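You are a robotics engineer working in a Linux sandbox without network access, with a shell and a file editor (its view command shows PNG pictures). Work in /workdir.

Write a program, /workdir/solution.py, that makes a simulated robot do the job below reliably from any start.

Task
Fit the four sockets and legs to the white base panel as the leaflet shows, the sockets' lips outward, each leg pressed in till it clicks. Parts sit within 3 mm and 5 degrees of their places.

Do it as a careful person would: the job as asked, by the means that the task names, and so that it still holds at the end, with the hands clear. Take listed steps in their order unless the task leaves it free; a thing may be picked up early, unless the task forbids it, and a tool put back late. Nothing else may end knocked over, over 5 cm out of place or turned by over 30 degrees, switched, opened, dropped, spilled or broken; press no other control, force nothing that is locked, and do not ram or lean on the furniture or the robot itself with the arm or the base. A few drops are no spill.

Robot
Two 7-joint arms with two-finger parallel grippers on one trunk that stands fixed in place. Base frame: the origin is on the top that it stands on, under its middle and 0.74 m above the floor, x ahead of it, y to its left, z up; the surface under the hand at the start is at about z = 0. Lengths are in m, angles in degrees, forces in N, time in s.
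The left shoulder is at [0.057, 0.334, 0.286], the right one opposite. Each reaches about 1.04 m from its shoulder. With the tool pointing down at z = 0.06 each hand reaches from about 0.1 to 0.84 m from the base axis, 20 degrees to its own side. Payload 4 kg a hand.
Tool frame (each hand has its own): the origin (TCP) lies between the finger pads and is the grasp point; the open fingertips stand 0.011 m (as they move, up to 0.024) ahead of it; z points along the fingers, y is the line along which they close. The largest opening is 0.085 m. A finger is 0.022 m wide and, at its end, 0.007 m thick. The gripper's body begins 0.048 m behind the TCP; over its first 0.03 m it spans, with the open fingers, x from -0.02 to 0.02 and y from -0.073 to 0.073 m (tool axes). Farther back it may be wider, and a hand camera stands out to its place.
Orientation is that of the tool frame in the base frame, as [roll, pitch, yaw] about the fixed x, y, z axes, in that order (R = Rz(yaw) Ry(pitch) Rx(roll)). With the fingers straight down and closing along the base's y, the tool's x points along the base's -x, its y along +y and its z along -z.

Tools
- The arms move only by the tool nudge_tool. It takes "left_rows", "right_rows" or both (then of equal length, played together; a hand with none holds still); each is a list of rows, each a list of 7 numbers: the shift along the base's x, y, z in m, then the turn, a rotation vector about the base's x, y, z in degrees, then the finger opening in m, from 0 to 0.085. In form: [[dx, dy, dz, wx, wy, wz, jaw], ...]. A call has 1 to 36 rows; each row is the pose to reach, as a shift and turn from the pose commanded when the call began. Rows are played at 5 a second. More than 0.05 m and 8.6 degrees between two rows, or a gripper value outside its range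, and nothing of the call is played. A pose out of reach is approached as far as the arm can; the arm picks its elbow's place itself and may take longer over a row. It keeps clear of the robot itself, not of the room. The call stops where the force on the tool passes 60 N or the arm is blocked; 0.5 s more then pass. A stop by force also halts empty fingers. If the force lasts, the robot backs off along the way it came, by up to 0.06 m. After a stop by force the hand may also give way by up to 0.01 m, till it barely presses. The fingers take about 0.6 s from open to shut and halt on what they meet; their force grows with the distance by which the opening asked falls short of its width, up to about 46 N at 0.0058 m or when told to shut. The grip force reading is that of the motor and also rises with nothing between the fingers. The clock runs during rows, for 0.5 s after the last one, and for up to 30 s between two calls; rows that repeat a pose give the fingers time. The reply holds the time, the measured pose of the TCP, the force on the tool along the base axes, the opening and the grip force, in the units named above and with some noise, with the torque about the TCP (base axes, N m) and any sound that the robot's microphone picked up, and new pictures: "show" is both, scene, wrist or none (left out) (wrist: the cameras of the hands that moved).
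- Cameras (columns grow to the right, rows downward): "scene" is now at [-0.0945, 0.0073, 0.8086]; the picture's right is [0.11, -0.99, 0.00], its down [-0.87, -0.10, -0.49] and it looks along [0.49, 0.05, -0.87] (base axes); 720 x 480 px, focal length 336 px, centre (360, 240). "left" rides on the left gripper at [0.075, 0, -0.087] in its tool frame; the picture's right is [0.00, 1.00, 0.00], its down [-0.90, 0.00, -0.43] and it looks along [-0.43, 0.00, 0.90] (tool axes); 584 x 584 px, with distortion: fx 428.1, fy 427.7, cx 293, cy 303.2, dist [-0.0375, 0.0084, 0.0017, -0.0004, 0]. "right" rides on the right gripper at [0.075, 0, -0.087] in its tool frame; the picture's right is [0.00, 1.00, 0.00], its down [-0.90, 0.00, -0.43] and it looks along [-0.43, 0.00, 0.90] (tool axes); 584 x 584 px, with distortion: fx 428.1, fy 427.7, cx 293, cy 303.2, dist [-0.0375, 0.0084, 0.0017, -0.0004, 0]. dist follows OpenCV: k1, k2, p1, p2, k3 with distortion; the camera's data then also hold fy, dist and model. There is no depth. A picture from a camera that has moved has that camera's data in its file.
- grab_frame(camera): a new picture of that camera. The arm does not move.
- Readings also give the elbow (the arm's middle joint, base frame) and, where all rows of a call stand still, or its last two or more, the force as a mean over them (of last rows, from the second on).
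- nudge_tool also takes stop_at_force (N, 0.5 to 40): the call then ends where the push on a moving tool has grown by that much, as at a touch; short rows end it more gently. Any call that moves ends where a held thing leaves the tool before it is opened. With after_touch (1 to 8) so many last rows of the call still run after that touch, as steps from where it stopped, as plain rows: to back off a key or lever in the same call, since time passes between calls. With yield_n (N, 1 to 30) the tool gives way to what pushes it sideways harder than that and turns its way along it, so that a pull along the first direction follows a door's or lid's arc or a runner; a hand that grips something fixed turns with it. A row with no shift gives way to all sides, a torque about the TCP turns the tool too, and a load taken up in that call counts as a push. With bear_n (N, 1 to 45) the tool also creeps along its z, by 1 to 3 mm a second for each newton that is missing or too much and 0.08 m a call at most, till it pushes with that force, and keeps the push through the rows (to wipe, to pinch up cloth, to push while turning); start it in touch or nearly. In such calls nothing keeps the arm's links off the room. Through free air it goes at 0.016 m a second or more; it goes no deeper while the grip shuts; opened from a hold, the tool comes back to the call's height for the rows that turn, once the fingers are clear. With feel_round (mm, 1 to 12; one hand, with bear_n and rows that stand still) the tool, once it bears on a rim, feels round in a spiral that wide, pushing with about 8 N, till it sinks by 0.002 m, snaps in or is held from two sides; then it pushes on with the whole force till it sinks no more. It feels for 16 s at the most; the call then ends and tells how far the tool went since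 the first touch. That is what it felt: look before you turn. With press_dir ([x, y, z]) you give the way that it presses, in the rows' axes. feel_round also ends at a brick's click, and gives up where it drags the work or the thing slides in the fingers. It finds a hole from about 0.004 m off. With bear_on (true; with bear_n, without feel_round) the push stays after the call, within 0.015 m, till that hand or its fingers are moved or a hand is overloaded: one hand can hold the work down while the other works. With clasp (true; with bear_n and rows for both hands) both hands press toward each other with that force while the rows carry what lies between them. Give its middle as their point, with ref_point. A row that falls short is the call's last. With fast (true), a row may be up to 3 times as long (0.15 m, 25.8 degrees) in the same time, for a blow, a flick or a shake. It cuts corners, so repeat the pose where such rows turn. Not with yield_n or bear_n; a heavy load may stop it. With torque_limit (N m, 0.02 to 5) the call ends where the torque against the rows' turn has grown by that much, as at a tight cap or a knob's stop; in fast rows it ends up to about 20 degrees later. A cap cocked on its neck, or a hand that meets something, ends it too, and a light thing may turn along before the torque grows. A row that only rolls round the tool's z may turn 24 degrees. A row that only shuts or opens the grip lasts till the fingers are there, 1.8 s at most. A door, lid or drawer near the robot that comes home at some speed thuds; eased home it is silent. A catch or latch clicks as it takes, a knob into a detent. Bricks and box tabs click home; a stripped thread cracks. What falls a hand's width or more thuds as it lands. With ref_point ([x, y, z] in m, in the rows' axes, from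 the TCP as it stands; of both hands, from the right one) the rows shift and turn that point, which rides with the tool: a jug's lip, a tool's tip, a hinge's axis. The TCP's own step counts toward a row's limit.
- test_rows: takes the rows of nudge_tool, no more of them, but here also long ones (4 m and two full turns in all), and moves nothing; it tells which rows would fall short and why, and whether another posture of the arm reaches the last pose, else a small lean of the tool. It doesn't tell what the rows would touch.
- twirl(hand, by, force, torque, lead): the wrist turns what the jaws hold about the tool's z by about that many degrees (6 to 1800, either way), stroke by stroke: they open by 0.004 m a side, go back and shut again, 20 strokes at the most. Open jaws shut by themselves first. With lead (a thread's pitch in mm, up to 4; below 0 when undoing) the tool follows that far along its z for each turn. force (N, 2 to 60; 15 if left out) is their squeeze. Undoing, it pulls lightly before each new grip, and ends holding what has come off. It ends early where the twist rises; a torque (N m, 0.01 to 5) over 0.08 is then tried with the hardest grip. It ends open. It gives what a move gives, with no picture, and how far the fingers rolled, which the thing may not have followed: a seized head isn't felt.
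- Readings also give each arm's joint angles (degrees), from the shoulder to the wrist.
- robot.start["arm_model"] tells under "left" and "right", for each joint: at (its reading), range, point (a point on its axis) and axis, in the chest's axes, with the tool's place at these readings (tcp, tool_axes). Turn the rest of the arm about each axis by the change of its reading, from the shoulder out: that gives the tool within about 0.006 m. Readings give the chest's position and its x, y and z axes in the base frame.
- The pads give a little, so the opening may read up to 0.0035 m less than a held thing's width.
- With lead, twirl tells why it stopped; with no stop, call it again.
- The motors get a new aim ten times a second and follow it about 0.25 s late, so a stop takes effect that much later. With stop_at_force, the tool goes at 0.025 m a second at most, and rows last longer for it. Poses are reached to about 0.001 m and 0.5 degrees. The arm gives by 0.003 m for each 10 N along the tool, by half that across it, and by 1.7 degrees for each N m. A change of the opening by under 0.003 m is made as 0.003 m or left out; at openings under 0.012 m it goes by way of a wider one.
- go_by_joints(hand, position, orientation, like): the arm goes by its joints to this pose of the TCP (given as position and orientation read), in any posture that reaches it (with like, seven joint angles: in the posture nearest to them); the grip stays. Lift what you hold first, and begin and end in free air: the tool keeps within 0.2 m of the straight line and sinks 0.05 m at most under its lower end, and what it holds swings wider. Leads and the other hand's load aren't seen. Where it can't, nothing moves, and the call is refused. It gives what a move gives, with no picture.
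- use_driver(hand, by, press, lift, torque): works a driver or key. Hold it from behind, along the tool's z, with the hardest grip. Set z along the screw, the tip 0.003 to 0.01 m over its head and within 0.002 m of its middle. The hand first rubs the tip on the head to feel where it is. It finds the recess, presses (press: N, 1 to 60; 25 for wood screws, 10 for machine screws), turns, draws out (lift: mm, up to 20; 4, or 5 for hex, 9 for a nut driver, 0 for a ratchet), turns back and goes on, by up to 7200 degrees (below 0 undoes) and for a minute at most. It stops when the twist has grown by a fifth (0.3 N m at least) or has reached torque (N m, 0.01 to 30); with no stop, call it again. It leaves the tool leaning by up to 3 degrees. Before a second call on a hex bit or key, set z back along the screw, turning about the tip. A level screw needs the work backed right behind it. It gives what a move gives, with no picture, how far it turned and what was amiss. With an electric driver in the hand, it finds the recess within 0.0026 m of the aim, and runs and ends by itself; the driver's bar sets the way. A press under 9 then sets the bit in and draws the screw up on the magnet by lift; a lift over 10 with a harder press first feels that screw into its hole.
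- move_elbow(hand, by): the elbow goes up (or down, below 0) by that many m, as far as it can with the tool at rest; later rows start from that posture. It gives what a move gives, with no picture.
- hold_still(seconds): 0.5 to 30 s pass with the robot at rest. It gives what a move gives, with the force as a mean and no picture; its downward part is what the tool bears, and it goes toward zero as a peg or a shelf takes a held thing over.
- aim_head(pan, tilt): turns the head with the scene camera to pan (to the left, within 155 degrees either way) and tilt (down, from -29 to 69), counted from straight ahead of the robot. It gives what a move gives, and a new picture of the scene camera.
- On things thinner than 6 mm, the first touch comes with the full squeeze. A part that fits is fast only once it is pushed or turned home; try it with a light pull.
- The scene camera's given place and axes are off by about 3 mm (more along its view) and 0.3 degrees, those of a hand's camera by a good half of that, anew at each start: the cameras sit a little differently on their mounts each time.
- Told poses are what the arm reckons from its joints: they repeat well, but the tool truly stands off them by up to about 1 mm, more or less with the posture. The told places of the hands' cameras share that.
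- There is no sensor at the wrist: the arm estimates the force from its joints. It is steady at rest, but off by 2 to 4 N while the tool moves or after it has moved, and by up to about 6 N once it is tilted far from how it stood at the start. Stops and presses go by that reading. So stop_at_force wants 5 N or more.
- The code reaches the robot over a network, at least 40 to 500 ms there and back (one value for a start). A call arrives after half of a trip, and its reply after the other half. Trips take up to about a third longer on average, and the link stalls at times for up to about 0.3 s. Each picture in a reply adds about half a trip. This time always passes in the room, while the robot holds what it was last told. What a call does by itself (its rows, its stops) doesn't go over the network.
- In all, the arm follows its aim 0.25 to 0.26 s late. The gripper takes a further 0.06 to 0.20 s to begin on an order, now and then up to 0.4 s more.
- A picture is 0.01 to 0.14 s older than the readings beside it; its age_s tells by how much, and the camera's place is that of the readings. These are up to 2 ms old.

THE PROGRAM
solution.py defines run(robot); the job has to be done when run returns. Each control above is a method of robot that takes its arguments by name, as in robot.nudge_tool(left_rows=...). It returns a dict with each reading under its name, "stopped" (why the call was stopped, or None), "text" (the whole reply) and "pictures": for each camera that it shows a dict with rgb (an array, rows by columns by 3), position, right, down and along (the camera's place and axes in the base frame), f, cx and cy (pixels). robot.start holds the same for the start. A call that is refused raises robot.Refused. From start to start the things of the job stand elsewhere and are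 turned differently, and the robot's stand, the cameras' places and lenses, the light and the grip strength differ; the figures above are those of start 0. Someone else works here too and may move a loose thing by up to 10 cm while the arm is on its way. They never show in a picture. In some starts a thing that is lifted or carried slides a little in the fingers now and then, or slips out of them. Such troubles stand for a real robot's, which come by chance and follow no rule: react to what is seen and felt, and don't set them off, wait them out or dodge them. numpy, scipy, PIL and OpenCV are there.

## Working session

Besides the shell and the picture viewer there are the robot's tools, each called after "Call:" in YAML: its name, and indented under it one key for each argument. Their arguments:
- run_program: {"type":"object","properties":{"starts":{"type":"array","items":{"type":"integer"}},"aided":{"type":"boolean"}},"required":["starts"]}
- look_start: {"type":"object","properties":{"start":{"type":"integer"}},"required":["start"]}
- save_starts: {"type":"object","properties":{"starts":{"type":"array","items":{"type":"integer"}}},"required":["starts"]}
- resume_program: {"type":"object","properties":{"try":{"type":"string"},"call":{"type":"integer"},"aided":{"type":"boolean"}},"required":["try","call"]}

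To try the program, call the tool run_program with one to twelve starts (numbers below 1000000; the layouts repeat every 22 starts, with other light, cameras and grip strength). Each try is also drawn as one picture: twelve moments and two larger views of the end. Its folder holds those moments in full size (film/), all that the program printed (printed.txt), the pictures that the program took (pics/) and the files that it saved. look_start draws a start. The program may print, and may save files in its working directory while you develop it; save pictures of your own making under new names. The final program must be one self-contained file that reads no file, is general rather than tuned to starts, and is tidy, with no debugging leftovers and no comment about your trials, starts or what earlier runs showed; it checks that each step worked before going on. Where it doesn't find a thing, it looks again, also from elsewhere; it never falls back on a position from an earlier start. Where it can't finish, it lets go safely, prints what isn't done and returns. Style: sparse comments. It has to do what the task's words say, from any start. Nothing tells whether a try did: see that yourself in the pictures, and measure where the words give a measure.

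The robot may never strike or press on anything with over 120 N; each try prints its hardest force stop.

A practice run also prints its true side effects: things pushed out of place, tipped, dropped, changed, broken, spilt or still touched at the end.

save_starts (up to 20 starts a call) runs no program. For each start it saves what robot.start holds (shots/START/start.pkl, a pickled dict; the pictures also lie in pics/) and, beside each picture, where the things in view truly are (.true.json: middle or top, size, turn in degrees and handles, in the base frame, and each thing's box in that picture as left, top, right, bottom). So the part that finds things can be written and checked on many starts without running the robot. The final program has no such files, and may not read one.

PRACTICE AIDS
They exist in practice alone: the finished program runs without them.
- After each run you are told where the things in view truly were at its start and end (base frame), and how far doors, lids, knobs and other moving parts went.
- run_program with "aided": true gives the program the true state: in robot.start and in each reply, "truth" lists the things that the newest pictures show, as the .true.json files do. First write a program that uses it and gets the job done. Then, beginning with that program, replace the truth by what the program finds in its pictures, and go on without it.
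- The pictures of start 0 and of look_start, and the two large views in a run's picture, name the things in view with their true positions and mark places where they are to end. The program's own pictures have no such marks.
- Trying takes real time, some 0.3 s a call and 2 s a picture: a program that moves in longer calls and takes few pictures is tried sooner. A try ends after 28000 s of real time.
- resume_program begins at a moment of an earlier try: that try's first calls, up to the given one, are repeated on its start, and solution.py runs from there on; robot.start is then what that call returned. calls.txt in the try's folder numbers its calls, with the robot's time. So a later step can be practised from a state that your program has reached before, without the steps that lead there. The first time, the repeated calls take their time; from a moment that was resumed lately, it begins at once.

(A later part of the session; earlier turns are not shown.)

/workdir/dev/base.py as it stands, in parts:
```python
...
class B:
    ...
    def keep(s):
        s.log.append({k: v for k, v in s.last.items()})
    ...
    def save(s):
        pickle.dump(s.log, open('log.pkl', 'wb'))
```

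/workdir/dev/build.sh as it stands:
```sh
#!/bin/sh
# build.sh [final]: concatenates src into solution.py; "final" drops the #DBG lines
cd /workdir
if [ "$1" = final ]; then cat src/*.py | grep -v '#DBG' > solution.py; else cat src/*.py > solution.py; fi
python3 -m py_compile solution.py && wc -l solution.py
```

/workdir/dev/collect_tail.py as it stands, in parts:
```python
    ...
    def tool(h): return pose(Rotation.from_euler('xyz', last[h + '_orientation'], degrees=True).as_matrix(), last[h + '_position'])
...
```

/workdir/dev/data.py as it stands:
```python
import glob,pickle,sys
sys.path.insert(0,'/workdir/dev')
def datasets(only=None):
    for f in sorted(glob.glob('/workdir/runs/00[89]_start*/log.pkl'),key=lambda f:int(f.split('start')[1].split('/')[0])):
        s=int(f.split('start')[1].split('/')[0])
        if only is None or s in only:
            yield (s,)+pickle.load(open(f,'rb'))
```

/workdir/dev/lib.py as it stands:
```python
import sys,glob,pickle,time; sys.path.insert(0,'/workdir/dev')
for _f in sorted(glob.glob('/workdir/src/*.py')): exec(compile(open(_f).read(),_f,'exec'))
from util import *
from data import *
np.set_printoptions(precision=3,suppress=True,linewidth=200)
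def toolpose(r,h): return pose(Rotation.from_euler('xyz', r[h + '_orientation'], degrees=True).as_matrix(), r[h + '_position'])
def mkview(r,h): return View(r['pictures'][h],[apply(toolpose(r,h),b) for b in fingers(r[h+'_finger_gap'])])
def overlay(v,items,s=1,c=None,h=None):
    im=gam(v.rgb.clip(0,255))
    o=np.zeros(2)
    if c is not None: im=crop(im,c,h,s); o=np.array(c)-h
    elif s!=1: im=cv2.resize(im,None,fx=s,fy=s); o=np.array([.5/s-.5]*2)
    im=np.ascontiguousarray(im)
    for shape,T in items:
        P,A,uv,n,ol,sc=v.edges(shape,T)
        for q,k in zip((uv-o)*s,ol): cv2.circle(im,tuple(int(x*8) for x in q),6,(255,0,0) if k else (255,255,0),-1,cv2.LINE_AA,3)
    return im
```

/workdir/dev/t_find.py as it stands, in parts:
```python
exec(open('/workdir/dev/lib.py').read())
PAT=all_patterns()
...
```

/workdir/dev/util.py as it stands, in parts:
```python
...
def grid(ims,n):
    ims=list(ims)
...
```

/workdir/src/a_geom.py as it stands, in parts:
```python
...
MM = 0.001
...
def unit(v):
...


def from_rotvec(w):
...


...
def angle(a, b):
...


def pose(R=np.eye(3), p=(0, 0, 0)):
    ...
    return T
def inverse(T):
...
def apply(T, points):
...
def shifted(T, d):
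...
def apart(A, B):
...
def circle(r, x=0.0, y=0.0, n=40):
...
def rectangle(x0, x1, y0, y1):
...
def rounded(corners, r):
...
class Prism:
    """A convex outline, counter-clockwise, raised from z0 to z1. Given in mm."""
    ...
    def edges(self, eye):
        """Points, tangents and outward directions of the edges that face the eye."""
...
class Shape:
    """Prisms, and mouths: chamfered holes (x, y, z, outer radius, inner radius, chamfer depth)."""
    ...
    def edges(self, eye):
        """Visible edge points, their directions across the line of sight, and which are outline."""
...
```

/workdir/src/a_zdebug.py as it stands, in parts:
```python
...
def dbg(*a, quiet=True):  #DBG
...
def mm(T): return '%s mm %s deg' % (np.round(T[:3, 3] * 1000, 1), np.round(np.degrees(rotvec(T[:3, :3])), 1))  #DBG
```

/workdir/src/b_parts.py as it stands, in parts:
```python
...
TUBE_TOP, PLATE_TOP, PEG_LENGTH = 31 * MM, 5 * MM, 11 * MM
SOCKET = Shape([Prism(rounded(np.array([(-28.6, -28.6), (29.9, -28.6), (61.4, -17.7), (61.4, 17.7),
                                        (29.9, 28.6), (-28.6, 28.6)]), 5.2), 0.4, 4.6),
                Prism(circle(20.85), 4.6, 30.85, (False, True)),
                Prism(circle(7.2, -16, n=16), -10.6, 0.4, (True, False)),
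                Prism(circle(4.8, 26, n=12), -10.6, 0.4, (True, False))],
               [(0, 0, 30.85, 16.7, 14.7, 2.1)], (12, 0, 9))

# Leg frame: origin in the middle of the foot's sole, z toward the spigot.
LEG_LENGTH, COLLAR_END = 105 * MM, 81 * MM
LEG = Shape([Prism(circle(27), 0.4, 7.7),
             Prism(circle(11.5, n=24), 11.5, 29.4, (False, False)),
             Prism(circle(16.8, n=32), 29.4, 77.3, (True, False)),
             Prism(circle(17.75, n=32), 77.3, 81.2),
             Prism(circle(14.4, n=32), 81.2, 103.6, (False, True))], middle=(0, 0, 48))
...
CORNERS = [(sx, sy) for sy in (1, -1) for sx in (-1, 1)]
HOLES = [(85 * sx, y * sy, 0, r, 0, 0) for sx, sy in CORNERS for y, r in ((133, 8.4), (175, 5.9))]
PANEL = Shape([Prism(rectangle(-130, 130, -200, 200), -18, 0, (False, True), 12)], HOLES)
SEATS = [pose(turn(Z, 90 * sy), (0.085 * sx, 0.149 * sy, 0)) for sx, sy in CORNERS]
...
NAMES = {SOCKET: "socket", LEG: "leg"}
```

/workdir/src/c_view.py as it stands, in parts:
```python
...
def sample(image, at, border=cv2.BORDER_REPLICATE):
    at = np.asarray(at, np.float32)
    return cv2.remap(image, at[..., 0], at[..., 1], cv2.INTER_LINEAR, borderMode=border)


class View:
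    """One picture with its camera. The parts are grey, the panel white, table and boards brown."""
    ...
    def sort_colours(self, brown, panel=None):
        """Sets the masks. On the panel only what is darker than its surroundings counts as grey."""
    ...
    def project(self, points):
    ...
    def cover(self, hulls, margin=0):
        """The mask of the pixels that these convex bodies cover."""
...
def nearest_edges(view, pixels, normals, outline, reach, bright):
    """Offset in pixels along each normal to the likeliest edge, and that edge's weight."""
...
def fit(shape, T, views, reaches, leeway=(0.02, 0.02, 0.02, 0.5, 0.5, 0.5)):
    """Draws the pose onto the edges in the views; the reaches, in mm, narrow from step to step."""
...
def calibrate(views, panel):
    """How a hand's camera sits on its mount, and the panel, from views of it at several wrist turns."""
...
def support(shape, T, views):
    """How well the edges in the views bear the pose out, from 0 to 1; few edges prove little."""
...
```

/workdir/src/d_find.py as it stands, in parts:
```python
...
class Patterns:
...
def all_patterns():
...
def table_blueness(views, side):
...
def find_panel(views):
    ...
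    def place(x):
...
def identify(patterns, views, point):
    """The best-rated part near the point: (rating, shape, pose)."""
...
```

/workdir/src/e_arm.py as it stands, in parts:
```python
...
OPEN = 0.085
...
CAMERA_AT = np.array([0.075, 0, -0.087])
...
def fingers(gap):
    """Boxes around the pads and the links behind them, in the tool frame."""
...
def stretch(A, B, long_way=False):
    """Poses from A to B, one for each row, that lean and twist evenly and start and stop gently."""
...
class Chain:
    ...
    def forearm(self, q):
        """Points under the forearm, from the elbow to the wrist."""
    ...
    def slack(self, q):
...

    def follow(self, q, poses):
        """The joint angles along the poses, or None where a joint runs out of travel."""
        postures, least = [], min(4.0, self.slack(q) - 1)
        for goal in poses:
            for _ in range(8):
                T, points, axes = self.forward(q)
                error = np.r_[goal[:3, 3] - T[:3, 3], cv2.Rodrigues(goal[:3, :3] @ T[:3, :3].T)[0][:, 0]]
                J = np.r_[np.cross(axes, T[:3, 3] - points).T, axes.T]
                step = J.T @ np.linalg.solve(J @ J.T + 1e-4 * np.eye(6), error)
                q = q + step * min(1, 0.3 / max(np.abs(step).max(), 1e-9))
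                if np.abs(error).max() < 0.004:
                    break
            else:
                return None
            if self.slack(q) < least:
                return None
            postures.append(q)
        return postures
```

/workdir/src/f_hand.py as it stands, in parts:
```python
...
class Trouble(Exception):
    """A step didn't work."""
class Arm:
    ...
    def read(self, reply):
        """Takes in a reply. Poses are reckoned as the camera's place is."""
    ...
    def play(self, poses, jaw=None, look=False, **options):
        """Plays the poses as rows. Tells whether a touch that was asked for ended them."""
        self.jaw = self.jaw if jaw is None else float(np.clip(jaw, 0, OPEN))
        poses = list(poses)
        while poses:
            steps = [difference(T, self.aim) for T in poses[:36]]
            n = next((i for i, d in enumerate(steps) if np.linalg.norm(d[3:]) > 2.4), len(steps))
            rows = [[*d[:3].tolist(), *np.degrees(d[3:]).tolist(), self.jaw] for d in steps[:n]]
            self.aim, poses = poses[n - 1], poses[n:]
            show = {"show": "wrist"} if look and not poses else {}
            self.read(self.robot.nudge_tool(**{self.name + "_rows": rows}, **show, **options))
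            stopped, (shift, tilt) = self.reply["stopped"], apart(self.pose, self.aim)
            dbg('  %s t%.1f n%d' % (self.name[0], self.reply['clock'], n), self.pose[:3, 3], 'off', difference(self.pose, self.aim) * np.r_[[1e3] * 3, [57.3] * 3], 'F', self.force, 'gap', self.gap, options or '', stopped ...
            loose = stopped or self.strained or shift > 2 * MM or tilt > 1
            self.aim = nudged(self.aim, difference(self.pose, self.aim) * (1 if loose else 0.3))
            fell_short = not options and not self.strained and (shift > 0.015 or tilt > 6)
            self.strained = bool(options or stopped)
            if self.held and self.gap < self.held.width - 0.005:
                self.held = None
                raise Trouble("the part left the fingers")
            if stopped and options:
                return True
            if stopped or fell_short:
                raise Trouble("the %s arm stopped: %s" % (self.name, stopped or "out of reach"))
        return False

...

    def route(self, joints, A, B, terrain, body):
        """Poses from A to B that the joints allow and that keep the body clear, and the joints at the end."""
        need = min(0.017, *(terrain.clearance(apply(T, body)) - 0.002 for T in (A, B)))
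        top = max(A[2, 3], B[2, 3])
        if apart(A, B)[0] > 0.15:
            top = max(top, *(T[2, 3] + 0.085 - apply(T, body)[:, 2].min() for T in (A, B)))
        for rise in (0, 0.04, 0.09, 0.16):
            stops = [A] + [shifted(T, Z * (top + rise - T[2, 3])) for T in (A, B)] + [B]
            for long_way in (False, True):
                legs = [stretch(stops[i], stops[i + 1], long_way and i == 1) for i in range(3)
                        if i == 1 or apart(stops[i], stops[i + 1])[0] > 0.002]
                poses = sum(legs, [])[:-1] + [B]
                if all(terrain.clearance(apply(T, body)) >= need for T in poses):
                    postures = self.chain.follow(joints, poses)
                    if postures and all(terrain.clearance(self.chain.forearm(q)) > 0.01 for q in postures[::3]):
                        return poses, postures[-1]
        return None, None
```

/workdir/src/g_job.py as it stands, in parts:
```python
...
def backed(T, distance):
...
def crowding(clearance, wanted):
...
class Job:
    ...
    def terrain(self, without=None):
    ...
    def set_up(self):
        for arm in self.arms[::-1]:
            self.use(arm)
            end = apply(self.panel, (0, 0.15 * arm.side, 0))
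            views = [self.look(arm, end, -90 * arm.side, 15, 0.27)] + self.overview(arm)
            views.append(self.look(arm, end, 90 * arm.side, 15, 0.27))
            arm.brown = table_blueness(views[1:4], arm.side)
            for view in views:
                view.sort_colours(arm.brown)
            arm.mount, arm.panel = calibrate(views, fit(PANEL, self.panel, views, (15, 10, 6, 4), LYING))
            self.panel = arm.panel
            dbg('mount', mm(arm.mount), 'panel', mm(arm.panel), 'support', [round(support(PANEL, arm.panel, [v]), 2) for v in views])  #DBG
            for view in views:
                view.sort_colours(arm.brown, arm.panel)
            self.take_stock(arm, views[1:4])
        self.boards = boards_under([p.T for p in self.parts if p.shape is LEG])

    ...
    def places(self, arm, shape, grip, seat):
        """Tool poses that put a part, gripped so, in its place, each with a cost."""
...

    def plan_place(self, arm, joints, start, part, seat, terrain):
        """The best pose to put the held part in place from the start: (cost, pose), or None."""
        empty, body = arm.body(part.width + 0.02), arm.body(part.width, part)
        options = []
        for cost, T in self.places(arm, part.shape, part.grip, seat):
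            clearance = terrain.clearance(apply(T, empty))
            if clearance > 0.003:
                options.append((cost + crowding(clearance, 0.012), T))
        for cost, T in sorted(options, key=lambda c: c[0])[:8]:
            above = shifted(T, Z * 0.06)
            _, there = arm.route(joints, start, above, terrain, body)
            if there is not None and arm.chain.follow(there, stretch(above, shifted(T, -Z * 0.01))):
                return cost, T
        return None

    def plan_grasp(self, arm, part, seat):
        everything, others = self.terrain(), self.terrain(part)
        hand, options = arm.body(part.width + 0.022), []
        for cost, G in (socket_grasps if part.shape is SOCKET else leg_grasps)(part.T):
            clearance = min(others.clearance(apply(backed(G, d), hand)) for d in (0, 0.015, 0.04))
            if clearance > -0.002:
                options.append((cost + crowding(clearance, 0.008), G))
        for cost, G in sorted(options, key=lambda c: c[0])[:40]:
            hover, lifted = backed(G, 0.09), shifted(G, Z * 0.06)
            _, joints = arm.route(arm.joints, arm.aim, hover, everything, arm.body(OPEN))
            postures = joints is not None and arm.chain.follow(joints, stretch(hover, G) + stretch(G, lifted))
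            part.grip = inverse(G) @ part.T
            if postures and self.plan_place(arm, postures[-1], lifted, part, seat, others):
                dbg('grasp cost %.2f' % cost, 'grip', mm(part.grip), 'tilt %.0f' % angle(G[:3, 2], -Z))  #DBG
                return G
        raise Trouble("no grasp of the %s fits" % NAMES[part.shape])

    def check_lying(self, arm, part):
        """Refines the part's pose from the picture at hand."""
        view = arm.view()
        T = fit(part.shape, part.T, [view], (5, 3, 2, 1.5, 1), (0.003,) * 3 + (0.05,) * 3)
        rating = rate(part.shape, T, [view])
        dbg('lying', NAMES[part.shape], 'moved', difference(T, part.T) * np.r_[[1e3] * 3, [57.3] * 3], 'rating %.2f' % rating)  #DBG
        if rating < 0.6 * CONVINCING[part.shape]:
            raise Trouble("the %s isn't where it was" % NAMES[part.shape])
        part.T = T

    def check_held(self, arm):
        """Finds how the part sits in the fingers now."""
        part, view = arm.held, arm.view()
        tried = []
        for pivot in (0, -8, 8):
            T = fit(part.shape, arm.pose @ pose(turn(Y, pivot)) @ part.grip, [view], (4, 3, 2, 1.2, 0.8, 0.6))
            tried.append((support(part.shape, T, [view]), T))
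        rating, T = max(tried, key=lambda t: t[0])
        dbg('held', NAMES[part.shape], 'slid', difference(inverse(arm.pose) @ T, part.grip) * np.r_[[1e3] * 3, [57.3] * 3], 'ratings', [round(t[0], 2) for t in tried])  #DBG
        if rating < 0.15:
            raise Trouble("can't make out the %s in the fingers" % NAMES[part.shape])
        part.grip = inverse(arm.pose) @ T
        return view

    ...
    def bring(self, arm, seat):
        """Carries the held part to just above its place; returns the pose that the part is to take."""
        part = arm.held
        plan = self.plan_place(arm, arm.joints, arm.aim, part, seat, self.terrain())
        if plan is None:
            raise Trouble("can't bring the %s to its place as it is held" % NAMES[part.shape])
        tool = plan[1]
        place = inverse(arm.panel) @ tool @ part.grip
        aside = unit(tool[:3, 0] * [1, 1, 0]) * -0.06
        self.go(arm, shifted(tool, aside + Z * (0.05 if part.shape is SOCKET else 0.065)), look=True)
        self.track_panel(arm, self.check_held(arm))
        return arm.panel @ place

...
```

```bash
cd /workdir; cat > /tmp/a.py <<'E'
exec(open('/workdir/dev/lib.py').read())
# residuals of each edge family at different ranges, after multi-view fits with calibrated mounts
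def sock(k):
    return Shape([Prism(rounded(np.array([(-29, -29), (30, -29), (62, -18), (62, 18),(30, 29), (-29, 29)]), 5), 0.3, 4.7),
                Prism(circle(21), 4.7, 30.9, (False, True)),
                Prism(circle(7.2, -16, n=16), -10.6, 0.3, (True, False)),
                Prism(circle(4.8, 26, n=12), -10.6, 0.3, (True, False))],
               [(0, 0, 30.9, 16.8, 14.8, 2.1)], (12, 0, 9))
S2=sock(0)
res={0:[],1:[]}; dz={0:[],1:[]}; pan=[]
for s,truth,log in datasets():
    for hand,sg in (('left',1),('right',-1)):
        V=[mkview(r,h) for h,tag,r in log if h==hand]
        b=table_blueness(V[:3],sg)
        for v in V: v.sort_colours(b)
        m,Q=calibrate(V[:5],find_panel(V[:3]))
        for v in V: v.T=v.told@m; v.sort_colours(b,Q)
        for v in V[:5]:
            P,A,uv,n,o,sc=v.edges(PANEL,Q); d,w=nearest_edges(v,uv,n,o,2,True)
            pan.append([np.average(d[k],weights=w[k]+1e-9) if k.any() else 0 for k in (o,~o)])
        TS=[t for t in truth if 'socket' in t['name'] and t['centre'][1]*sg>0]
        PAT=globals().get('PAT') or all_patterns()
        for i,t in enumerate(TS):
            W=V[5+2*i:7+2*i]
            if len(W)<2 or np.linalg.norm(W[0].project(np.array(t['centre']))-[293,225])>40: continue
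            r,sh,T=identify(PAT[:1],W,np.array(t['centre']))
            if r<.3: continue
            for k,S in enumerate((SOCKET,S2)):
                U=fit(S,T,W,(2,1.5,1,1,1))
                for v in W:
                    P,A,uv,n,o,sc=v.edges(S,U); d,w=nearest_edges(v,uv,n,o,2,False)
                    L=apply(inverse(U),P)*1000; rr=np.hypot(L[:,0],L[:,1])
                    fam=[o&(L[:,2]<6),~o&(L[:,2]<6),(L[:,2]>30)&(rr>20),(L[:,2]>30)&(rr<20),(L[:,2]>27)&(rr<15.5)]
                    res[k].append([np.average(d[f],weights=w[f]+1e-9) if f.any() else np.nan for f in fam]+[np.median(sc)/1000])
                    U1=fit(S,U,[v],(2,1.5,1,1,1))
                    dz[k].append((U1[:3,3]-U[:3,3])@unit(v.T[:3,3]-U[:3,3])*1000)
for k in res: print(k,len(res[k]),'px resid (outline, plate inner, tube top, mouth outer, mouth inner, px/mm)',np.nanmean(res[k],0),np.nanstd(res[k],0),'single-view nearer by',np.mean(dz[k]),np.std(dz[k]))
print('panel outline, holes',np.mean(pan,0),np.std(pan,0))
E
python3 /tmp/a.py
```

```text
Traceback (most recent call last):
  File "/tmp/a.py", line 19, in <module>
    P,A,uv,n,o,sc=v.edges(PANEL,Q); d,w=nearest_edges(v,uv,n,o,2,True)
                                        ~~~~~~~~~~~~~^^^^^^^^^^^^^^^^^
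  File "/workdir/src/c_view.py", line 86, in nearest_edges
    slopes = sample(view.slopes, at)
  File "/workdir/src/c_view.py", line 9, in sample
    return cv2.remap(image, at[..., 0], at[..., 1], cv2.INTER_LINEAR, borderMode=border)
           ~~~~~~~~~^^^^^^^^^^^^^^^^^^^^^^^^^^^^^^^^^^^^^^^^^^^^^^^^^^^^^^^^^^^^^^^^^^^^
cv2.error: OpenCV(4.12.0) /io/opencv/modules/imgproc/src/imgwarp.cpp:1703: error: (-215:Assertion failed) !_map1.empty() in function 'remap'
```

```bash
cd /workdir; python3 - <<'E'
a=open('src/c_view.py').read()
a=a.replace('''    at = np.asarray(at, np.float32)
''','''    at = np.asarray(at, np.float32)
    if at.size == 0:
        return np.zeros(at.shape[:2] + image.shape[2:], np.float32)
''')
open('src/c_view.py','w').write(a)
E
python3 /tmp/a.py
```

```text
0 112 px resid (outline, plate inner, tube top, mouth outer, mouth inner, px/mm) [ 0.366  0.31   0.251 -0.331 -0.164  1.768] [0.293 0.593 0.163 0.312 0.173 0.041] single-view nearer by 1.5735705553716215 1.0867799441486972
1 112 px resid (outline, plate inner, tube top, mouth outer, mouth inner, px/mm) [-0.226  0.081  0.094 -0.356 -0.057  1.765] [0.274 0.656 0.156 0.302 0.172 0.041] single-view nearer by -0.658772828893882 1.0882072697879475
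panel outline, holes [-0.418 -0.374] [0.472 0.239]
```

```bash
cd /workdir; python3 - <<'E'
a=open('src/b_parts.py').read()
old=a[a.index("SOCKET = Shape"):a.index("# Leg frame")]
new='''SOCKET = Shape([Prism(rounded(np.array([(-28.9, -28.9), (30, -28.9), (61.9, -17.9), (61.9, 17.9),
                                        (30, 28.9), (-28.9, 28.9)]), 5), 0.3, 4.7),
                Prism(circle(21), 4.7, 30.9, (False, True)),
                Prism(circle(7.2, -16, n=16), -10.6, 0.3, (True, False)),
                Prism(circle(4.8, 26, n=12), -10.6, 0.3, (True, False))],
               [(0, 0, 30.9, 16.6, 14.75, 2.1)], (12, 0, 9))

'''
a=a.replace(old,new).replace("((133, 8.4), (175, 5.9))","((133, 8.15), (175, 5.65))").replace("rectangle(-130, 130, -200, 200)","rectangle(-129.7, 129.7, -199.7, 199.7)")
open('src/b_parts.py','w').write(a)

a=open('src/f_hand.py').read()
old=a[a.index("    def route(self"):]
new='''    def route(self, joints, A, B, terrain, body):
        """Poses from A to B that the joints allow and that keep the body clear, and the postures along them."""
        need = min(0.017, *(terrain.clearance(apply(T, body)) - 0.002 for T in (A, B)))
        top = max(A[2, 3], B[2, 3])
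        if apart(A, B)[0] > 0.15:
            top = max(top, *(T[2, 3] + 0.085 - apply(T, body)[:, 2].min() for T in (A, B)))
        found = []
        for long_way in (False, True):
            for rise in (0, 0.04, 0.09, 0.16):
                stops = [A] + [shifted(T, Z * (top + rise - T[2, 3])) for T in (A, B)] + [B]
                if rise == 0 and top == max(A[2, 3], B[2, 3]) and apart(A, B)[0] < 0.15:
                    poses = stretch(A, B, long_way)
                else:
                    poses = sum((stretch(stops[i], stops[i + 1], long_way and i == 1) for i in range(3)
                                 if i == 1 or apart(stops[i], stops[i + 1])[0] > 0.002), [])[:-1] + [B]
                if all(terrain.clearance(apply(T, body)) >= need for T in poses):
                    postures = self.chain.follow(joints, poses)
                    if postures and all(terrain.clearance(self.chain.forearm(q)) > 0.01 for q in postures[::3]):
                        found.append((poses, postures))
                    break
            if found and self.chain.strain(found[0][1]) < 0.3:
                break
        return min(found, key=lambda f: self.chain.strain(f[1]) + len(f[0]) / 100, default=(None, None))
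'''
a=a.replace(old,new)
a=a.replace('''[l for l in self.reply['text'].splitlines() if not l.startswith(('left_', 'right_', 'clock', 'chest', 'head', 'left joints', 'right joints'))] or '')''','''[l for l in self.reply['text'].splitlines() if not l.startswith(('left_', 'right_', 'clock', 'chest', 'head', 'left joints', 'right joints', 'stopped'))] or '', 'q', np.degrees(self.joints).round().astype(int).tolist())''').replace("options or '', stopped or '',","options or '', (stopped or '')[:90],")
open('src/f_hand.py','w').write(a)

a=open('src/e_arm.py').read()
a=a.replace('''    def follow(self, q, poses):''','''    def strain(self, postures):
        """A cost that grows as the joints near their limits toward the end of a path."""
        return max(1 - min(self.slack(q) for q in postures[len(postures) // 2:]) / 25, 0) * 4

    def follow(self, q, poses):''')
a=a.replace("min(4.0, self.slack(q) - 1)","min(4.0, self.slack(q) - 2)")
open('src/e_arm.py','w').write(a)

a=open('src/g_job.py').read()
old=a[a.index("    def plan_place("):a.index("    def check_lying(")]
new='''    def plan_place(self, arm, joints, start, part, seat, terrain):
        """The best way to put the held part in place from the start: (cost, tool pose)."""
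        empty, body = arm.body(part.width + 0.02), arm.body(part.width, part)
        options, best = [], (np.inf, None)
        for cost, T in self.places(arm, part.shape, part.grip, seat):
            clearance = terrain.clearance(apply(T, empty))
            if clearance > 0.003:
                options.append((cost + crowding(clearance, 0.012), T))
        for cost, T in sorted(options, key=lambda c: c[0])[:8]:
            if cost > best[0] - 0.3:
                break
            above = shifted(T, Z * 0.06)
            _, there = arm.route(joints, start, above, terrain, body)
            down = there and arm.chain.follow(there[-1], stretch(above, shifted(T, -Z * 0.01)))
            if down:
                best = min(best, (cost + arm.chain.strain(there[-1:] + down), T), key=lambda c: c[0])
        return best

    def plan_grasp(self, arm, part, seat):
        """Sets the part's grip to the best one for taking it up and putting it in place."""
        everything, others = self.terrain(), self.terrain(part)
        hand, open_hand, options, best = arm.body(part.width + 0.022), arm.body(OPEN), [], (np.inf, None)
        for cost, G in (socket_grasps if part.shape is SOCKET else leg_grasps)(part.T):
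            clearance = min(others.clearance(apply(backed(G, d), hand)) for d in (0, 0.015, 0.04))
            if clearance > -0.002:
                options.append((cost + crowding(clearance, 0.008), G))
        for cost, G in sorted(options, key=lambda c: c[0])[:40]:
            if cost > best[0] - 0.5:
                break
            hover, lifted = backed(G, 0.09), shifted(G, Z * 0.06)
            _, there = arm.route(arm.joints, arm.aim, hover, everything, open_hand)
            postures = there and arm.chain.follow(there[-1], stretch(hover, G) + stretch(G, lifted))
            if postures:
                part.grip = inverse(G) @ part.T
                cost += arm.chain.strain(postures) + self.plan_place(arm, postures[-1], lifted, part, seat, others)[0]
                best = min(best, (cost, part.grip), key=lambda c: c[0])
        part.grip = best[1]
        if part.grip is None:
            raise Trouble("no grasp of the %s fits" % NAMES[part.shape])
        dbg('grasp cost %.2f' % best[0], 'grip', mm(part.grip), 'tilt %.0f' % angle((part.T @ inverse(part.grip))[:3, 2], -Z))  #DBG

'''
a=a.replace(old,new)
a=a.replace('''        plan = self.plan_place(arm, arm.joints, arm.aim, part, seat, self.terrain())
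        if plan is None:''','''        _, tool = self.plan_place(arm, arm.joints, arm.aim, part, seat, self.terrain())
        if tool is None:''').replace("        tool = plan[1]\n","")
a=a.replace("[round(support(PANEL, arm.panel, [v]), 2) for v in views]","np.array([support(PANEL, arm.panel, [v]) for v in views])").replace("[round(t[0], 2) for t in tried]","np.array([t[0] for t in tried])")
open('src/g_job.py','w').write(a)
E
dev/build.sh
```

```text
1164 solution.py
```

Call:
run_program:
  starts: [0]

```text
start 0: the program ran to its end; ended at 203 s after 64 calls; force stops 0; side effects: none; picture: runs/012_start0/film.png
truly, at the start (base frame, m): cabinet base panel middle [0.465, 0.0, 0.009], turned 90.0 degrees; leg socket middle [0.46, -0.445, 0.034], turned 35.0 degrees; leg socket middle [0.346, -0.291, 0.021], turned 19.0 degrees; leg socket middle [0.422, 0.269, 0.035], turned -128.0 degrees; leg socket middle [0.364, 0.43, 0.03], turned -111.0 degrees; plinth leg middle [0.579, -0.383, 0.041], turned 103.0 degrees; plinth leg middle [0.558, -0.296, 0.041], turned 103.0 degrees; plinth leg middle [0.55, 0.295, 0.041], turned 90.0 degrees; plinth leg middle [0.55, 0.385, 0.041], turned 90.0 degrees; leg parts board middle [0.5, -0.356, 0.02], turned 103.0 degrees; leg parts board middle [0.48, 0.34, 0.02], turned 90.0 degrees; leg leaflet middle [0.172, 0.011, 0.133], turned 92.0 degrees
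truly, at the end (base frame, m): cabinet base panel middle [0.465, 0.0, 0.009], turned 90.0 degrees; leg socket middle [0.55, -0.167, 0.028], turned -90.0 degrees; leg socket middle [0.38, -0.167, 0.028], turned -90.0 degrees; leg socket middle [0.38, 0.167, 0.028], turned 90.0 degrees; leg socket middle [0.55, 0.166, 0.028], turned 89.0 degrees; plinth leg middle [0.579, -0.383, 0.041], turned 103.0 degrees; plinth leg middle [0.558, -0.296, 0.041], turned 103.0 degrees; plinth leg middle [0.55, 0.295, 0.041], turned 90.0 degrees; plinth leg middle [0.55, 0.385, 0.041], turned 90.0 degrees; leg parts board middle [0.48, 0.34, 0.02], turned 90.0 degrees; leg parts board middle [0.5, -0.356, 0.02], turned 103.0 degrees
seated [ 0.  -0.1 -0.3] mm [-0.  -0.2 -0. ] deg
seated [-1.8 -0.2 -0.8] mm [-0.3  0.5 -0.2] deg
seated [-1.5  0.1 -0.5] mm [ 0.1  0.1 -0.2] deg
seated [ 0.9 -0.2 -0.1] mm [ 0.1 -0.2 -0.4] deg
Not done: the leg isn't where it was
```

```bash
cd /workdir; cat > dev/log.sh <<'E'
#!/bin/sh
# log.sh RUN [from-pattern]: compact debug log
sed -e 's/the force on the tool changed by as much as was asked.*/TOUCH/' -e 's/  */ /g' -e 's/\[ /[/g' /workdir/runs/$1/dbg.txt | grep -v '^ view' | cut -c1-${2:-220}
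E
chmod +x dev/log.sh; dev/log.sh 012_start0 | sed -n '30,200p'
```

```text
found socket [432.1 280.4 24.2] mm [-0.1 0.4 -128.2] deg
found socket [372.8 439.5 15.7] mm [-0.6 -30.8 -105.6] deg
found leg [602. 383. 39.8] mm [1.4 -89.4 -1.5] deg
found leg [601.9 293.1 39.7] mm [6.2 -89.1 -6.5] deg
== step left socket [0.425 0.271 0.033] 0
grasp cost 0.09 grip [0. 0. 34.3] mm [180. 0. 0.] deg tilt 0
 l t64.3 n18 [0.445 0.229 0.164] off [0.58 0.38 0.001 -0.055 -0.165 0.076] F [1.9 -1.3 0.1] gap 0.0851 q [-27, 38, -65, 107, 40, 62, -7]
 l t67.4 n12 [0.432 0.28 0.148] off [-0.25 0.002 -0.097 0.002 -0.205 0.009] F [0.3 0.3 0.1] gap 0.0851 q [-40, 52, -84, 112, 56, 72, 64]
lying socket moved [0.297 1.427 0.297 -0.248 -0.247 -0.117] rating 0.61
 l t69.1 n4 [0.432 0.281 0.098] off [-0.321 -0.609 -0.397 0.251 0.042 0.227] F [-0.5 0.8 0.5] gap 0.0631 q [-38, 56, -79, 115, 63, 68, 60]
lying socket moved [0.136 -0.619 0.19 -0.151 -0.618 -0.346] rating 0.60
 l t71.6 n8 [0.432 0.281 0.059] off [0.198 -0.247 0.087 0.091 0.267 0.171] F [0.1 0. 0.2] gap 0.0631 {'stop_at_force': 10} q [-36, 60, -74, 118, 68, 63, 57]
 l t73.5 n4 [0.432 0.281 0.059] off [0.139 -0.073 0.161 0.001 0.109 0.12 ] F [0.2 0. 0.3] gap 0.041 q [-36, 60, -74, 118, 68, 63, 57]
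 l t75.0 n4 [0.432 0.281 0.119] off [-0.249 -0.506 -0.037 0.016 -0.141 -0.1 ] F [0.4 -0.2 -1.5] gap 0.041 q [-40, 54, -81, 115, 60, 69, 62]
held socket slid [-0.149 0.217 0.109 -0.117 -0.13 -0.047] ratings [0.539 0.539 0.54 ]
 l t80.2 n20 [0.399 0.16 0.13 ] off [-0.386 -0.158 -0.199 0.259 -0.065 -0.302] F [0.4 1.7 0.7] gap 0.041 q [-7, 32, -47, 113, 31, 48, -66]
 l t83.9 n15 [0.38 0.089 0.101] off [-0.169 0.448 -0.36 0.099 0.08 -0.129] F [0.5 1.5 -2. ] gap 0.041 q [21, 31, -22, 112, 17, 41, -143]
held socket slid [-0.177 -0.064 0.081 0.092 0.228 0.185] ratings [0.504 0.504 0.503]
panel moved [0.1 0.2 0. ] mm [-0. -0. 0.] deg support 0.41
 l t85.8 n5 [0.38 0.149 0.068] off [-0.093 -0.148 0.186 -0.073 0.173 -0.337] F [0.8 0.2 -1.4] gap 0.041 q [14, 32, -21, 120, 21, 32, -139]
held socket slid [-0.136 0.231 -0.009 -0.053 -0.101 -0.195] ratings [0.521 0.522 0.518]
 l t87.3 n3 [0.38 0.149 0.066] off [0.278 0.175 0.321 -0.174 0.12 0.358] F [0.5 -0.1 -1.5] gap 0.041 q [14, 32, -21, 120, 20, 31, -140]
 l t91.0 n13 [0.38 0.149 0.052] off [0.278 -0.225 4.221 -0.174 0.121 -0.142] F [0.1 1.5 -0.3] gap 0.041 {'stop_at_force': 12} stopped in row 13 (left hand): TOUCH
socket height 0.2
 l t93.3 n4 [0.38 0.15 0.052] off [-0.1 0.9 -0.1 -0. 0. 0. ] F [1. 1.4 -1. ] gap 0.0612 q [15, 34, -19, 120, 22, 29, -140]
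 l t95.0 n5 [0.38 0.15 0.132] off [0.046 -0.417 0.275 -0. 0. 0. ] F [1.2 0.1 -1.2] gap 0.0851 q [10, 24, -24, 116, 14, 43, -133]
lying socket moved [0.035 0.019 -0.314 0.156 -0.029 -0.029] rating 0.59
panel moved [-0.1 0. -0. ] mm [0. 0. -0.] deg support 0.29
seated [0. -0.1 -0.3] mm [-0. -0.2 -0. ] deg
== step right socket [0.341 -0.293 0.02 ] 2
 l t100.0 n20 [0.426 0.47 0.32 ] off [-0.696 0.455 -0.281 -0.299 -0.401 0.199] F [1.5 1.8 -0.2] gap 0.0851 q [-57, 17, -47, 90, 12, 78, 8]
grasp cost 2.15 grip [3.6 0. 35.9] mm [-159.8 -66.2 21. ] deg tilt 20
 r t106.7 n20 [0.339 -0.26 0.131] off [-0.623 0.011 0.112 0.084 0.054 0.058] F [-0.9 0.8 -0.3] gap 0.0851 q [-7, 32, -50, 119, 39, 64, -3]
lying socket moved [-0.193 -0.39 -0.483 -0.146 0.187 -0.171] rating 0.62
 r t108.4 n4 [0.335 -0.275 0.083] off [-0.256 1.06 -0.474 0.137 0.126 0.062] F [-0.9 2.5 -0.1] gap 0.0631 q [-5, 37, -44, 124, 46, 56, -8]
lying socket moved [-0.043 0.478 0.124 0.219 -0.046 0.089] rating 0.64
 r t110.8 n8 [0.332 -0.289 0.046] off [-0.076 -0.118 0.047 -0.082 0.172 -0.027] F [-0.4 1.5 -0.1] gap 0.0631 {'stop_at_force': 10} q [-4, 41, -40, 127, 53, 51, -14]
 r t112.8 n4 [0.331 -0.289 0.046] off [-0.253 0.317 -0.067 -0.058 0.121 -0.019] F [-0.2 1.7 0.1] gap 0.041 q [-4, 41, -40, 127, 53, 51, -14]
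 r t114.3 n4 [0.332 -0.289 0.106] off [0.32 0.037 0.188 -0.042 -0.084 0.033] F [-1.5 1.5 -0.5] gap 0.041 q [-9, 33, -46, 124, 43, 58, -4]
held socket slid [-0.141 -0.035 -0.462 0.303 -2.434 0.336] ratings [0.591 0.589 0.591]
 r t120.2 n25 [0.34 -0.112 0.102] off [0.375 -0.432 -0.641 -0.066 -0.082 -0.061] F [-1.8 1.3 0.8] gap 0.041 q [5, 31, -30, 117, 4, 39, -80]
held socket slid [-0.154 0.228 -0.216 -0.149 -3.713 -0.096] ratings [0.489 0.47 0.417]
panel moved [-0. 0.5 -0. ] mm [0. -0. -0.2] deg support 0.38
 r t122.0 n4 [0.381 -0.152 0.068] off [0.177 -0.679 0.041 -0.151 -0.121 -0.001] F [-1.1 -0.2 0.1] gap 0.041 q [4, 35, -26, 117, 11, 35, -80]
held socket slid [-0.006 -0.068 0.009 0.063 0.056 0.093] ratings [0.502 0.481 0.502]
 r t123.5 n3 [0.381 -0.152 0.066] off [0.09 -0.272 -0.183 -0.086 -0.123 -0.102] F [-1.4 -0.2 0.8] gap 0.041 q [4, 35, -26, 117, 11, 35, -80]
 r t127.0 n12 [0.381 -0.151 0.053] off [0.19 -0.172 4.417 -0.156 -0.194 -0.102] F [-1.4 1.2 0. ] gap 0.041 {'stop_at_force': 12} stopped in row 12 (right hand): TOUCH
socket height 0.4
 r t128.9 n4 [0.381 -0.151 0.053] off [0.1 0. 0. 0. 0. -0. ] F [-0.9 1.1 -0.1] gap 0.0612 q [5, 37, -25, 117, 12, 32, -80]
 r t130.6 n5 [0.39 -0.16 0.132] off [0.235 -0.087 0.439 0.07 -0.07 -0.015] F [0.5 -1.5 0. ] gap 0.0851 q [0, 28, -29, 112, 6, 46, -75]
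lying socket moved [-0.311 0.331 -0.818 0.453 0.294 -0.083] rating 0.57
panel moved [-0.4 -1.3 0. ] mm [-0. 0. 0.1] deg support 0.31
seated [-1.8 -0.2 -0.8] mm [-0.3 0.5 -0.2] deg
== step right socket [0.455 -0.447 0.033] 3
grasp cost 0.00 grip [-0. 0. 34.3] mm [180. 0. 0.] deg tilt 13
 r t134.7 n15 [0.459 -0.477 0.145] off [0.199 -0.16 -0.145 -0.324 0.046 -0.04 ] F [-1.1 -0.2 0.1] gap 0.0851 q [-55, 43, -49, 92, 24, 68, 36]
lying socket moved [-0.137 0.165 -1.066 -0.838 -0.392 -0.033] rating 0.60
 r t136.3 n4 [0.452 -0.465 0.096] off [-0.507 0.648 -0.27 0.056 -0.128 0.082] F [-0.9 0. 1.8] gap 0.0631 q [-53, 46, -48, 99, 28, 59, 32]
lying socket moved [0.266 0.107 0.33 0.232 -0.471 0.071] rating 0.57
 r t138.8 n8 [0.447 -0.459 0.057] off [-0.4 -0.098 -0.094 -0.086 0.04 0.008] F [-2.1 -0.1 -0.3] gap 0.0631 {'stop_at_force': 10} q [-52, 49, -45, 102, 30, 53, 30]
 r t140.5 n4 [0.448 -0.459 0.057] off [-0.18 -0.269 0.034 -0.003 -0.054 0.006] F [-2.1 -0.2 -0.2] gap 0.041 q [-52, 49, -45, 102, 30, 53, 30]
 r t142.0 n4 [0.448 -0.459 0.117] off [0.069 0.178 0.347 -0.058 0.082 -0. ] F [-0.4 0.3 -0.8] gap 0.041 q [-54, 44, -48, 99, 25, 60, 33]
held socket slid [0.456 0.213 -0.098 0.295 -0.748 0.071] ratings [0.612 0.612 0.612]
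 r t148.1 n25 [0.55 -0.091 0.101] off [0.111 0.042 -0.037 0.015 -0.117 -0.207] F [-0.5 1.1 0.4] gap 0.041 q [22, 44, -7, 81, 6, 56, -121]
held socket slid [-0.035 -0.243 -0.008 0.113 0.224 -0.098] ratings [0.512 0.511 0.513]
panel moved [0.3 1.2 -0. ] mm [-0. 0. 0.1] deg support 0.42
 r t149.9 n4 [0.55 -0.15 0.067] off [0.495 -0.436 0.286 0.191 -0.129 -0.089] F [-0.6 0.7 0. ] gap 0.041 q [15, 44, -8, 88, 7, 48, -116]
held socket slid [-0.257 -0.001 0.294 -0.06 -0.305 0.097] ratings [0.518 0.517 0.518]
 r t151.4 n3 [0.55 -0.15 0.065] off [-0.001 0.051 -0.792 -0.004 0.33 -0.093] F [-0.9 -0.1 0.2] gap 0.041 q [16, 45, -7, 88, 8, 49, -116]
 r t154.5 n12 [0.55 -0.149 0.052] off [0.199 0.451 4.208 0.196 -0.17 -0.087] F [-3.8 0. 9.7] gap 0.041 {'stop_at_force': 12} q [16, 46, -7, 89, 8, 46, -116]
socket height 0.2
 r t156.7 n4 [0.55 -0.149 0.052] off [0. 0. 0. -0. 0. 0.] F [-0.1 0.7 1.6] gap 0.0612 q [16, 46, -7, 89, 8, 46, -116]
 r t158.4 n5 [0.55 -0.148 0.127] off [-0.228 0.287 -4.3 -0. 0. 0. ] F [0.1 0.7 -0.7] gap 0.0851 q [16, 39, -7, 85, 6, 56, -115]
lying socket moved [0.239 0.618 -0.485 0.063 -0.063 -0.131] rating 0.59
panel moved [0.1 -1. 0. ] mm [-0. 0. 0.] deg support 0.38
seated [-1.5 0.1 -0.5] mm [0.1 0.1 -0.2] deg
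== step left socket [0.366 0.432 0.027] 1
 r t163.6 n21 [0.426 -0.471 0.32 ] off [-0.51 -0.832 0.124 0.101 -0.3 0.4 ] F [-1.6 1.4 0.7] gap 0.0851 q [-48, 14, -34, 90, 8, 78, 13]
grasp cost 1.65 grip [3.6 0. 35.9] mm [-134.8 -103.5 17.8] deg tilt 14
 l t168.9 n15 [0.364 0.47 0.137] off [-0.6 -0.955 -0.047 -0.457 0.083 0.354] F [0.6 1.3 0.2] gap 0.0851 q [-71, 30, -48, 116, 12, 47, 53]
lying socket moved [-0.487 0.273 0.477 0.681 -0.23 -0.542] rating 0.62
 l t170.6 n4 [0.366 0.459 0.09 ] off [0.137 0.01 0.165 -0.18 -0.198 -0.12 ] F [0.6 0.6 -0.7] gap 0.0631 q [-65, 35, -42, 121, 16, 37, 49]
lying socket moved [0.191 0.258 0.016 -0.071 0.088 -0.008] rating 0.63
 l t173.0 n8 [0.368 0.45 0.05 ] off [-0.066 -0.051 -0.256 -0.191 -0.231 -0.128] F [0.8 -0.6 -0.2] gap 0.0631 {'stop_at_force': 10} q [-60, 39, -37, 124, 20, 29, 45]
 l t174.9 n4 [0.368 0.45 0.051] off [0.154 0.164 0.121 -0.13 0.197 -0.023] F [1.4 -0.3 0.1] gap 0.0422 q [-60, 39, -37, 123, 20, 30, 45]
 l t176.5 n4 [0.368 0.45 0.111] off [-0.027 -0.131 0.456 0.056 0.083 -0. ] F [1. 0.7 -0.1] gap 0.0422 q [-65, 32, -44, 120, 14, 40, 49]
held socket slid [0.112 0.269 0.485 0.37 -0.237 0.085] ratings [0.571 0.571 0.572]
 l t181.7 n21 [0.557 0.194 0.136] off [-0.195 -0.618 -0.152 -0.011 -0.015 0.102] F [1. 0.6 0.1] gap 0.0422 q [-23, 47, -62, 101, 55, 52, 104]
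 l t184.2 n9 [0.602 0.134 0.103] off [-0.493 0.111 -0.13 -0.231 -0.048 0.032] F [0.4 -0.6 0.6] gap 0.0422 q [-12, 55, -60, 92, 65, 55, 126]
held socket slid [-0.268 -0.147 0.141 -0.02 0.104 -0.357] ratings [0.559 0.559 0.559]
panel moved [1.3 0.1 0. ] mm [0. 0. -0.] deg support 0.44
 l t186.0 n4 [0.545 0.151 0.07 ] off [-0.632 0.726 0.147 -0.247 0.167 0.007] F [0.9 0.5 -0.6] gap 0.0422 q [-14, 53, -58, 106, 72, 48, 115]
held socket slid [-0.135 0.029 -0.003 -0.316 -0.182 -0.322] ratings [0.542 0.542 0.543]
 l t187.5 n3 [0.545 0.15 0.067] off [-0.278 -0.057 -0.47 -0.081 -0.067 -0.102] F [0.6 0.4 -0.9] gap 0.0422 q [-14, 54, -58, 106, 72, 48, 116]
 l t190.6 n12 [0.546 0.151 0.054] off [0.222 0.343 3.93 0.105 -0.12 -0.051] F [-2.6 1.3 8.5] gap 0.0422 {'stop_at_force': 12} q [-13, 54, -56, 106, 74, 46, 114]
socket height -0.1
 l t192.7 n4 [0.546 0.151 0.054] off [-0.1 0.1 0. 0.027 0.096 0. ] F [0.1 0.7 0.4] gap 0.0616 q [-13, 54, -56, 106, 74, 46, 114]
 l t194.4 n5 [0.526 0.155 0.127] off [-0.366 -1.039 -3.542 -0.132 0.245 0.05 ] F [-0.1 0.2 -0.6] gap 0.0851 q [-18, 47, -64, 106, 63, 52, 121]
lying socket moved [-0.363 0.264 -0.084 0.151 0.061 -0.411] rating 0.60
panel moved [-0.6 -0.6 -0. ] mm [0. 0. -0.] deg support 0.32
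seated [0.9 -0.2 -0.1] mm [0.1 -0.2 -0.4] deg
== step left leg [0.554 0.293 0.04 ] 1
grasp cost 0.16 grip [3.8 0. -1.4] mm [-99.4 -7. 141.9] deg tilt 21
 l t199.7 n21 [0.598 0.25 0.127] off [0.712 0.458 -0.842 -0.169 0.088 0.098] F [0.9 -0.3 -0.3] gap 0.0851 q [-9, 53, -36, 67, 24, 77, 37]
 l t203.0 n13 [0.631 0.294 0.124] off [0.805 0.632 -0.187 -0.091 0.215 0.008] F [0.4 -0.2 0.2] gap 0.0851 q [-3, 64, -20, 39, 15, 100, -10]
lying leg moved [-0.941 0.339 -0.322 0.031 -0.417 0.398] rating 0.09
```

```bash
cd /workdir; cat >> dev/lib.py <<'E'
def kept(run): return pickle.load(open(f'/workdir/runs/{run}/keep.pkl','rb'))
def keptview(k):
    h,_,r,mount,brown,panel,held=k[:7]
    v=View(r['pictures'][h]); v.tool=pose(toolpose(r,h)[:3,:3],v.told[:3,3]-toolpose(r,h)[:3,:3]@CAMERA_AT)
    v.clear*=1-v.cover([apply(v.tool,b) for b in fingers(r[h+'_finger_gap'])],3)
    v.T=v.told@mount
    if brown is not None: v.sort_colours(brown,panel)
    v.panel=panel; v.held=held and ({'socket':SOCKET,'leg':LEG}[held[0]],v.tool@held[1])
    return v
def rv(p,w): return pose(from_rotvec(np.radians(w)),np.array(p)*MM)
E
cat > /tmp/a.py <<'E'
exec(open('/workdir/dev/lib.py').read())
K=kept('012_start0'); print(len(K))
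v=keptview(K[-1]); T=fit(LEG,rv([601.9,293.1,39.7],[6.2,-89.1,-6.5]),[v],(5,3,2,1.5,1),(0.003,) * 3 + (0.05,) * 3)
print(support(LEG,T,[v]))
ims=[overlay(v,[(LEG,T)]),(np.dstack([v.grey]*3)*255).astype(np.uint8)]
for i in (20,22,27,34):
    v=keptview(K[i]); ims.append(overlay(v,[(PANEL,v.panel)]+([v.held] if v.held else [])))
save('a.png',grid(ims,3))
E
python3 /tmp/a.py
```

```text
39
0.3451021707131966
```

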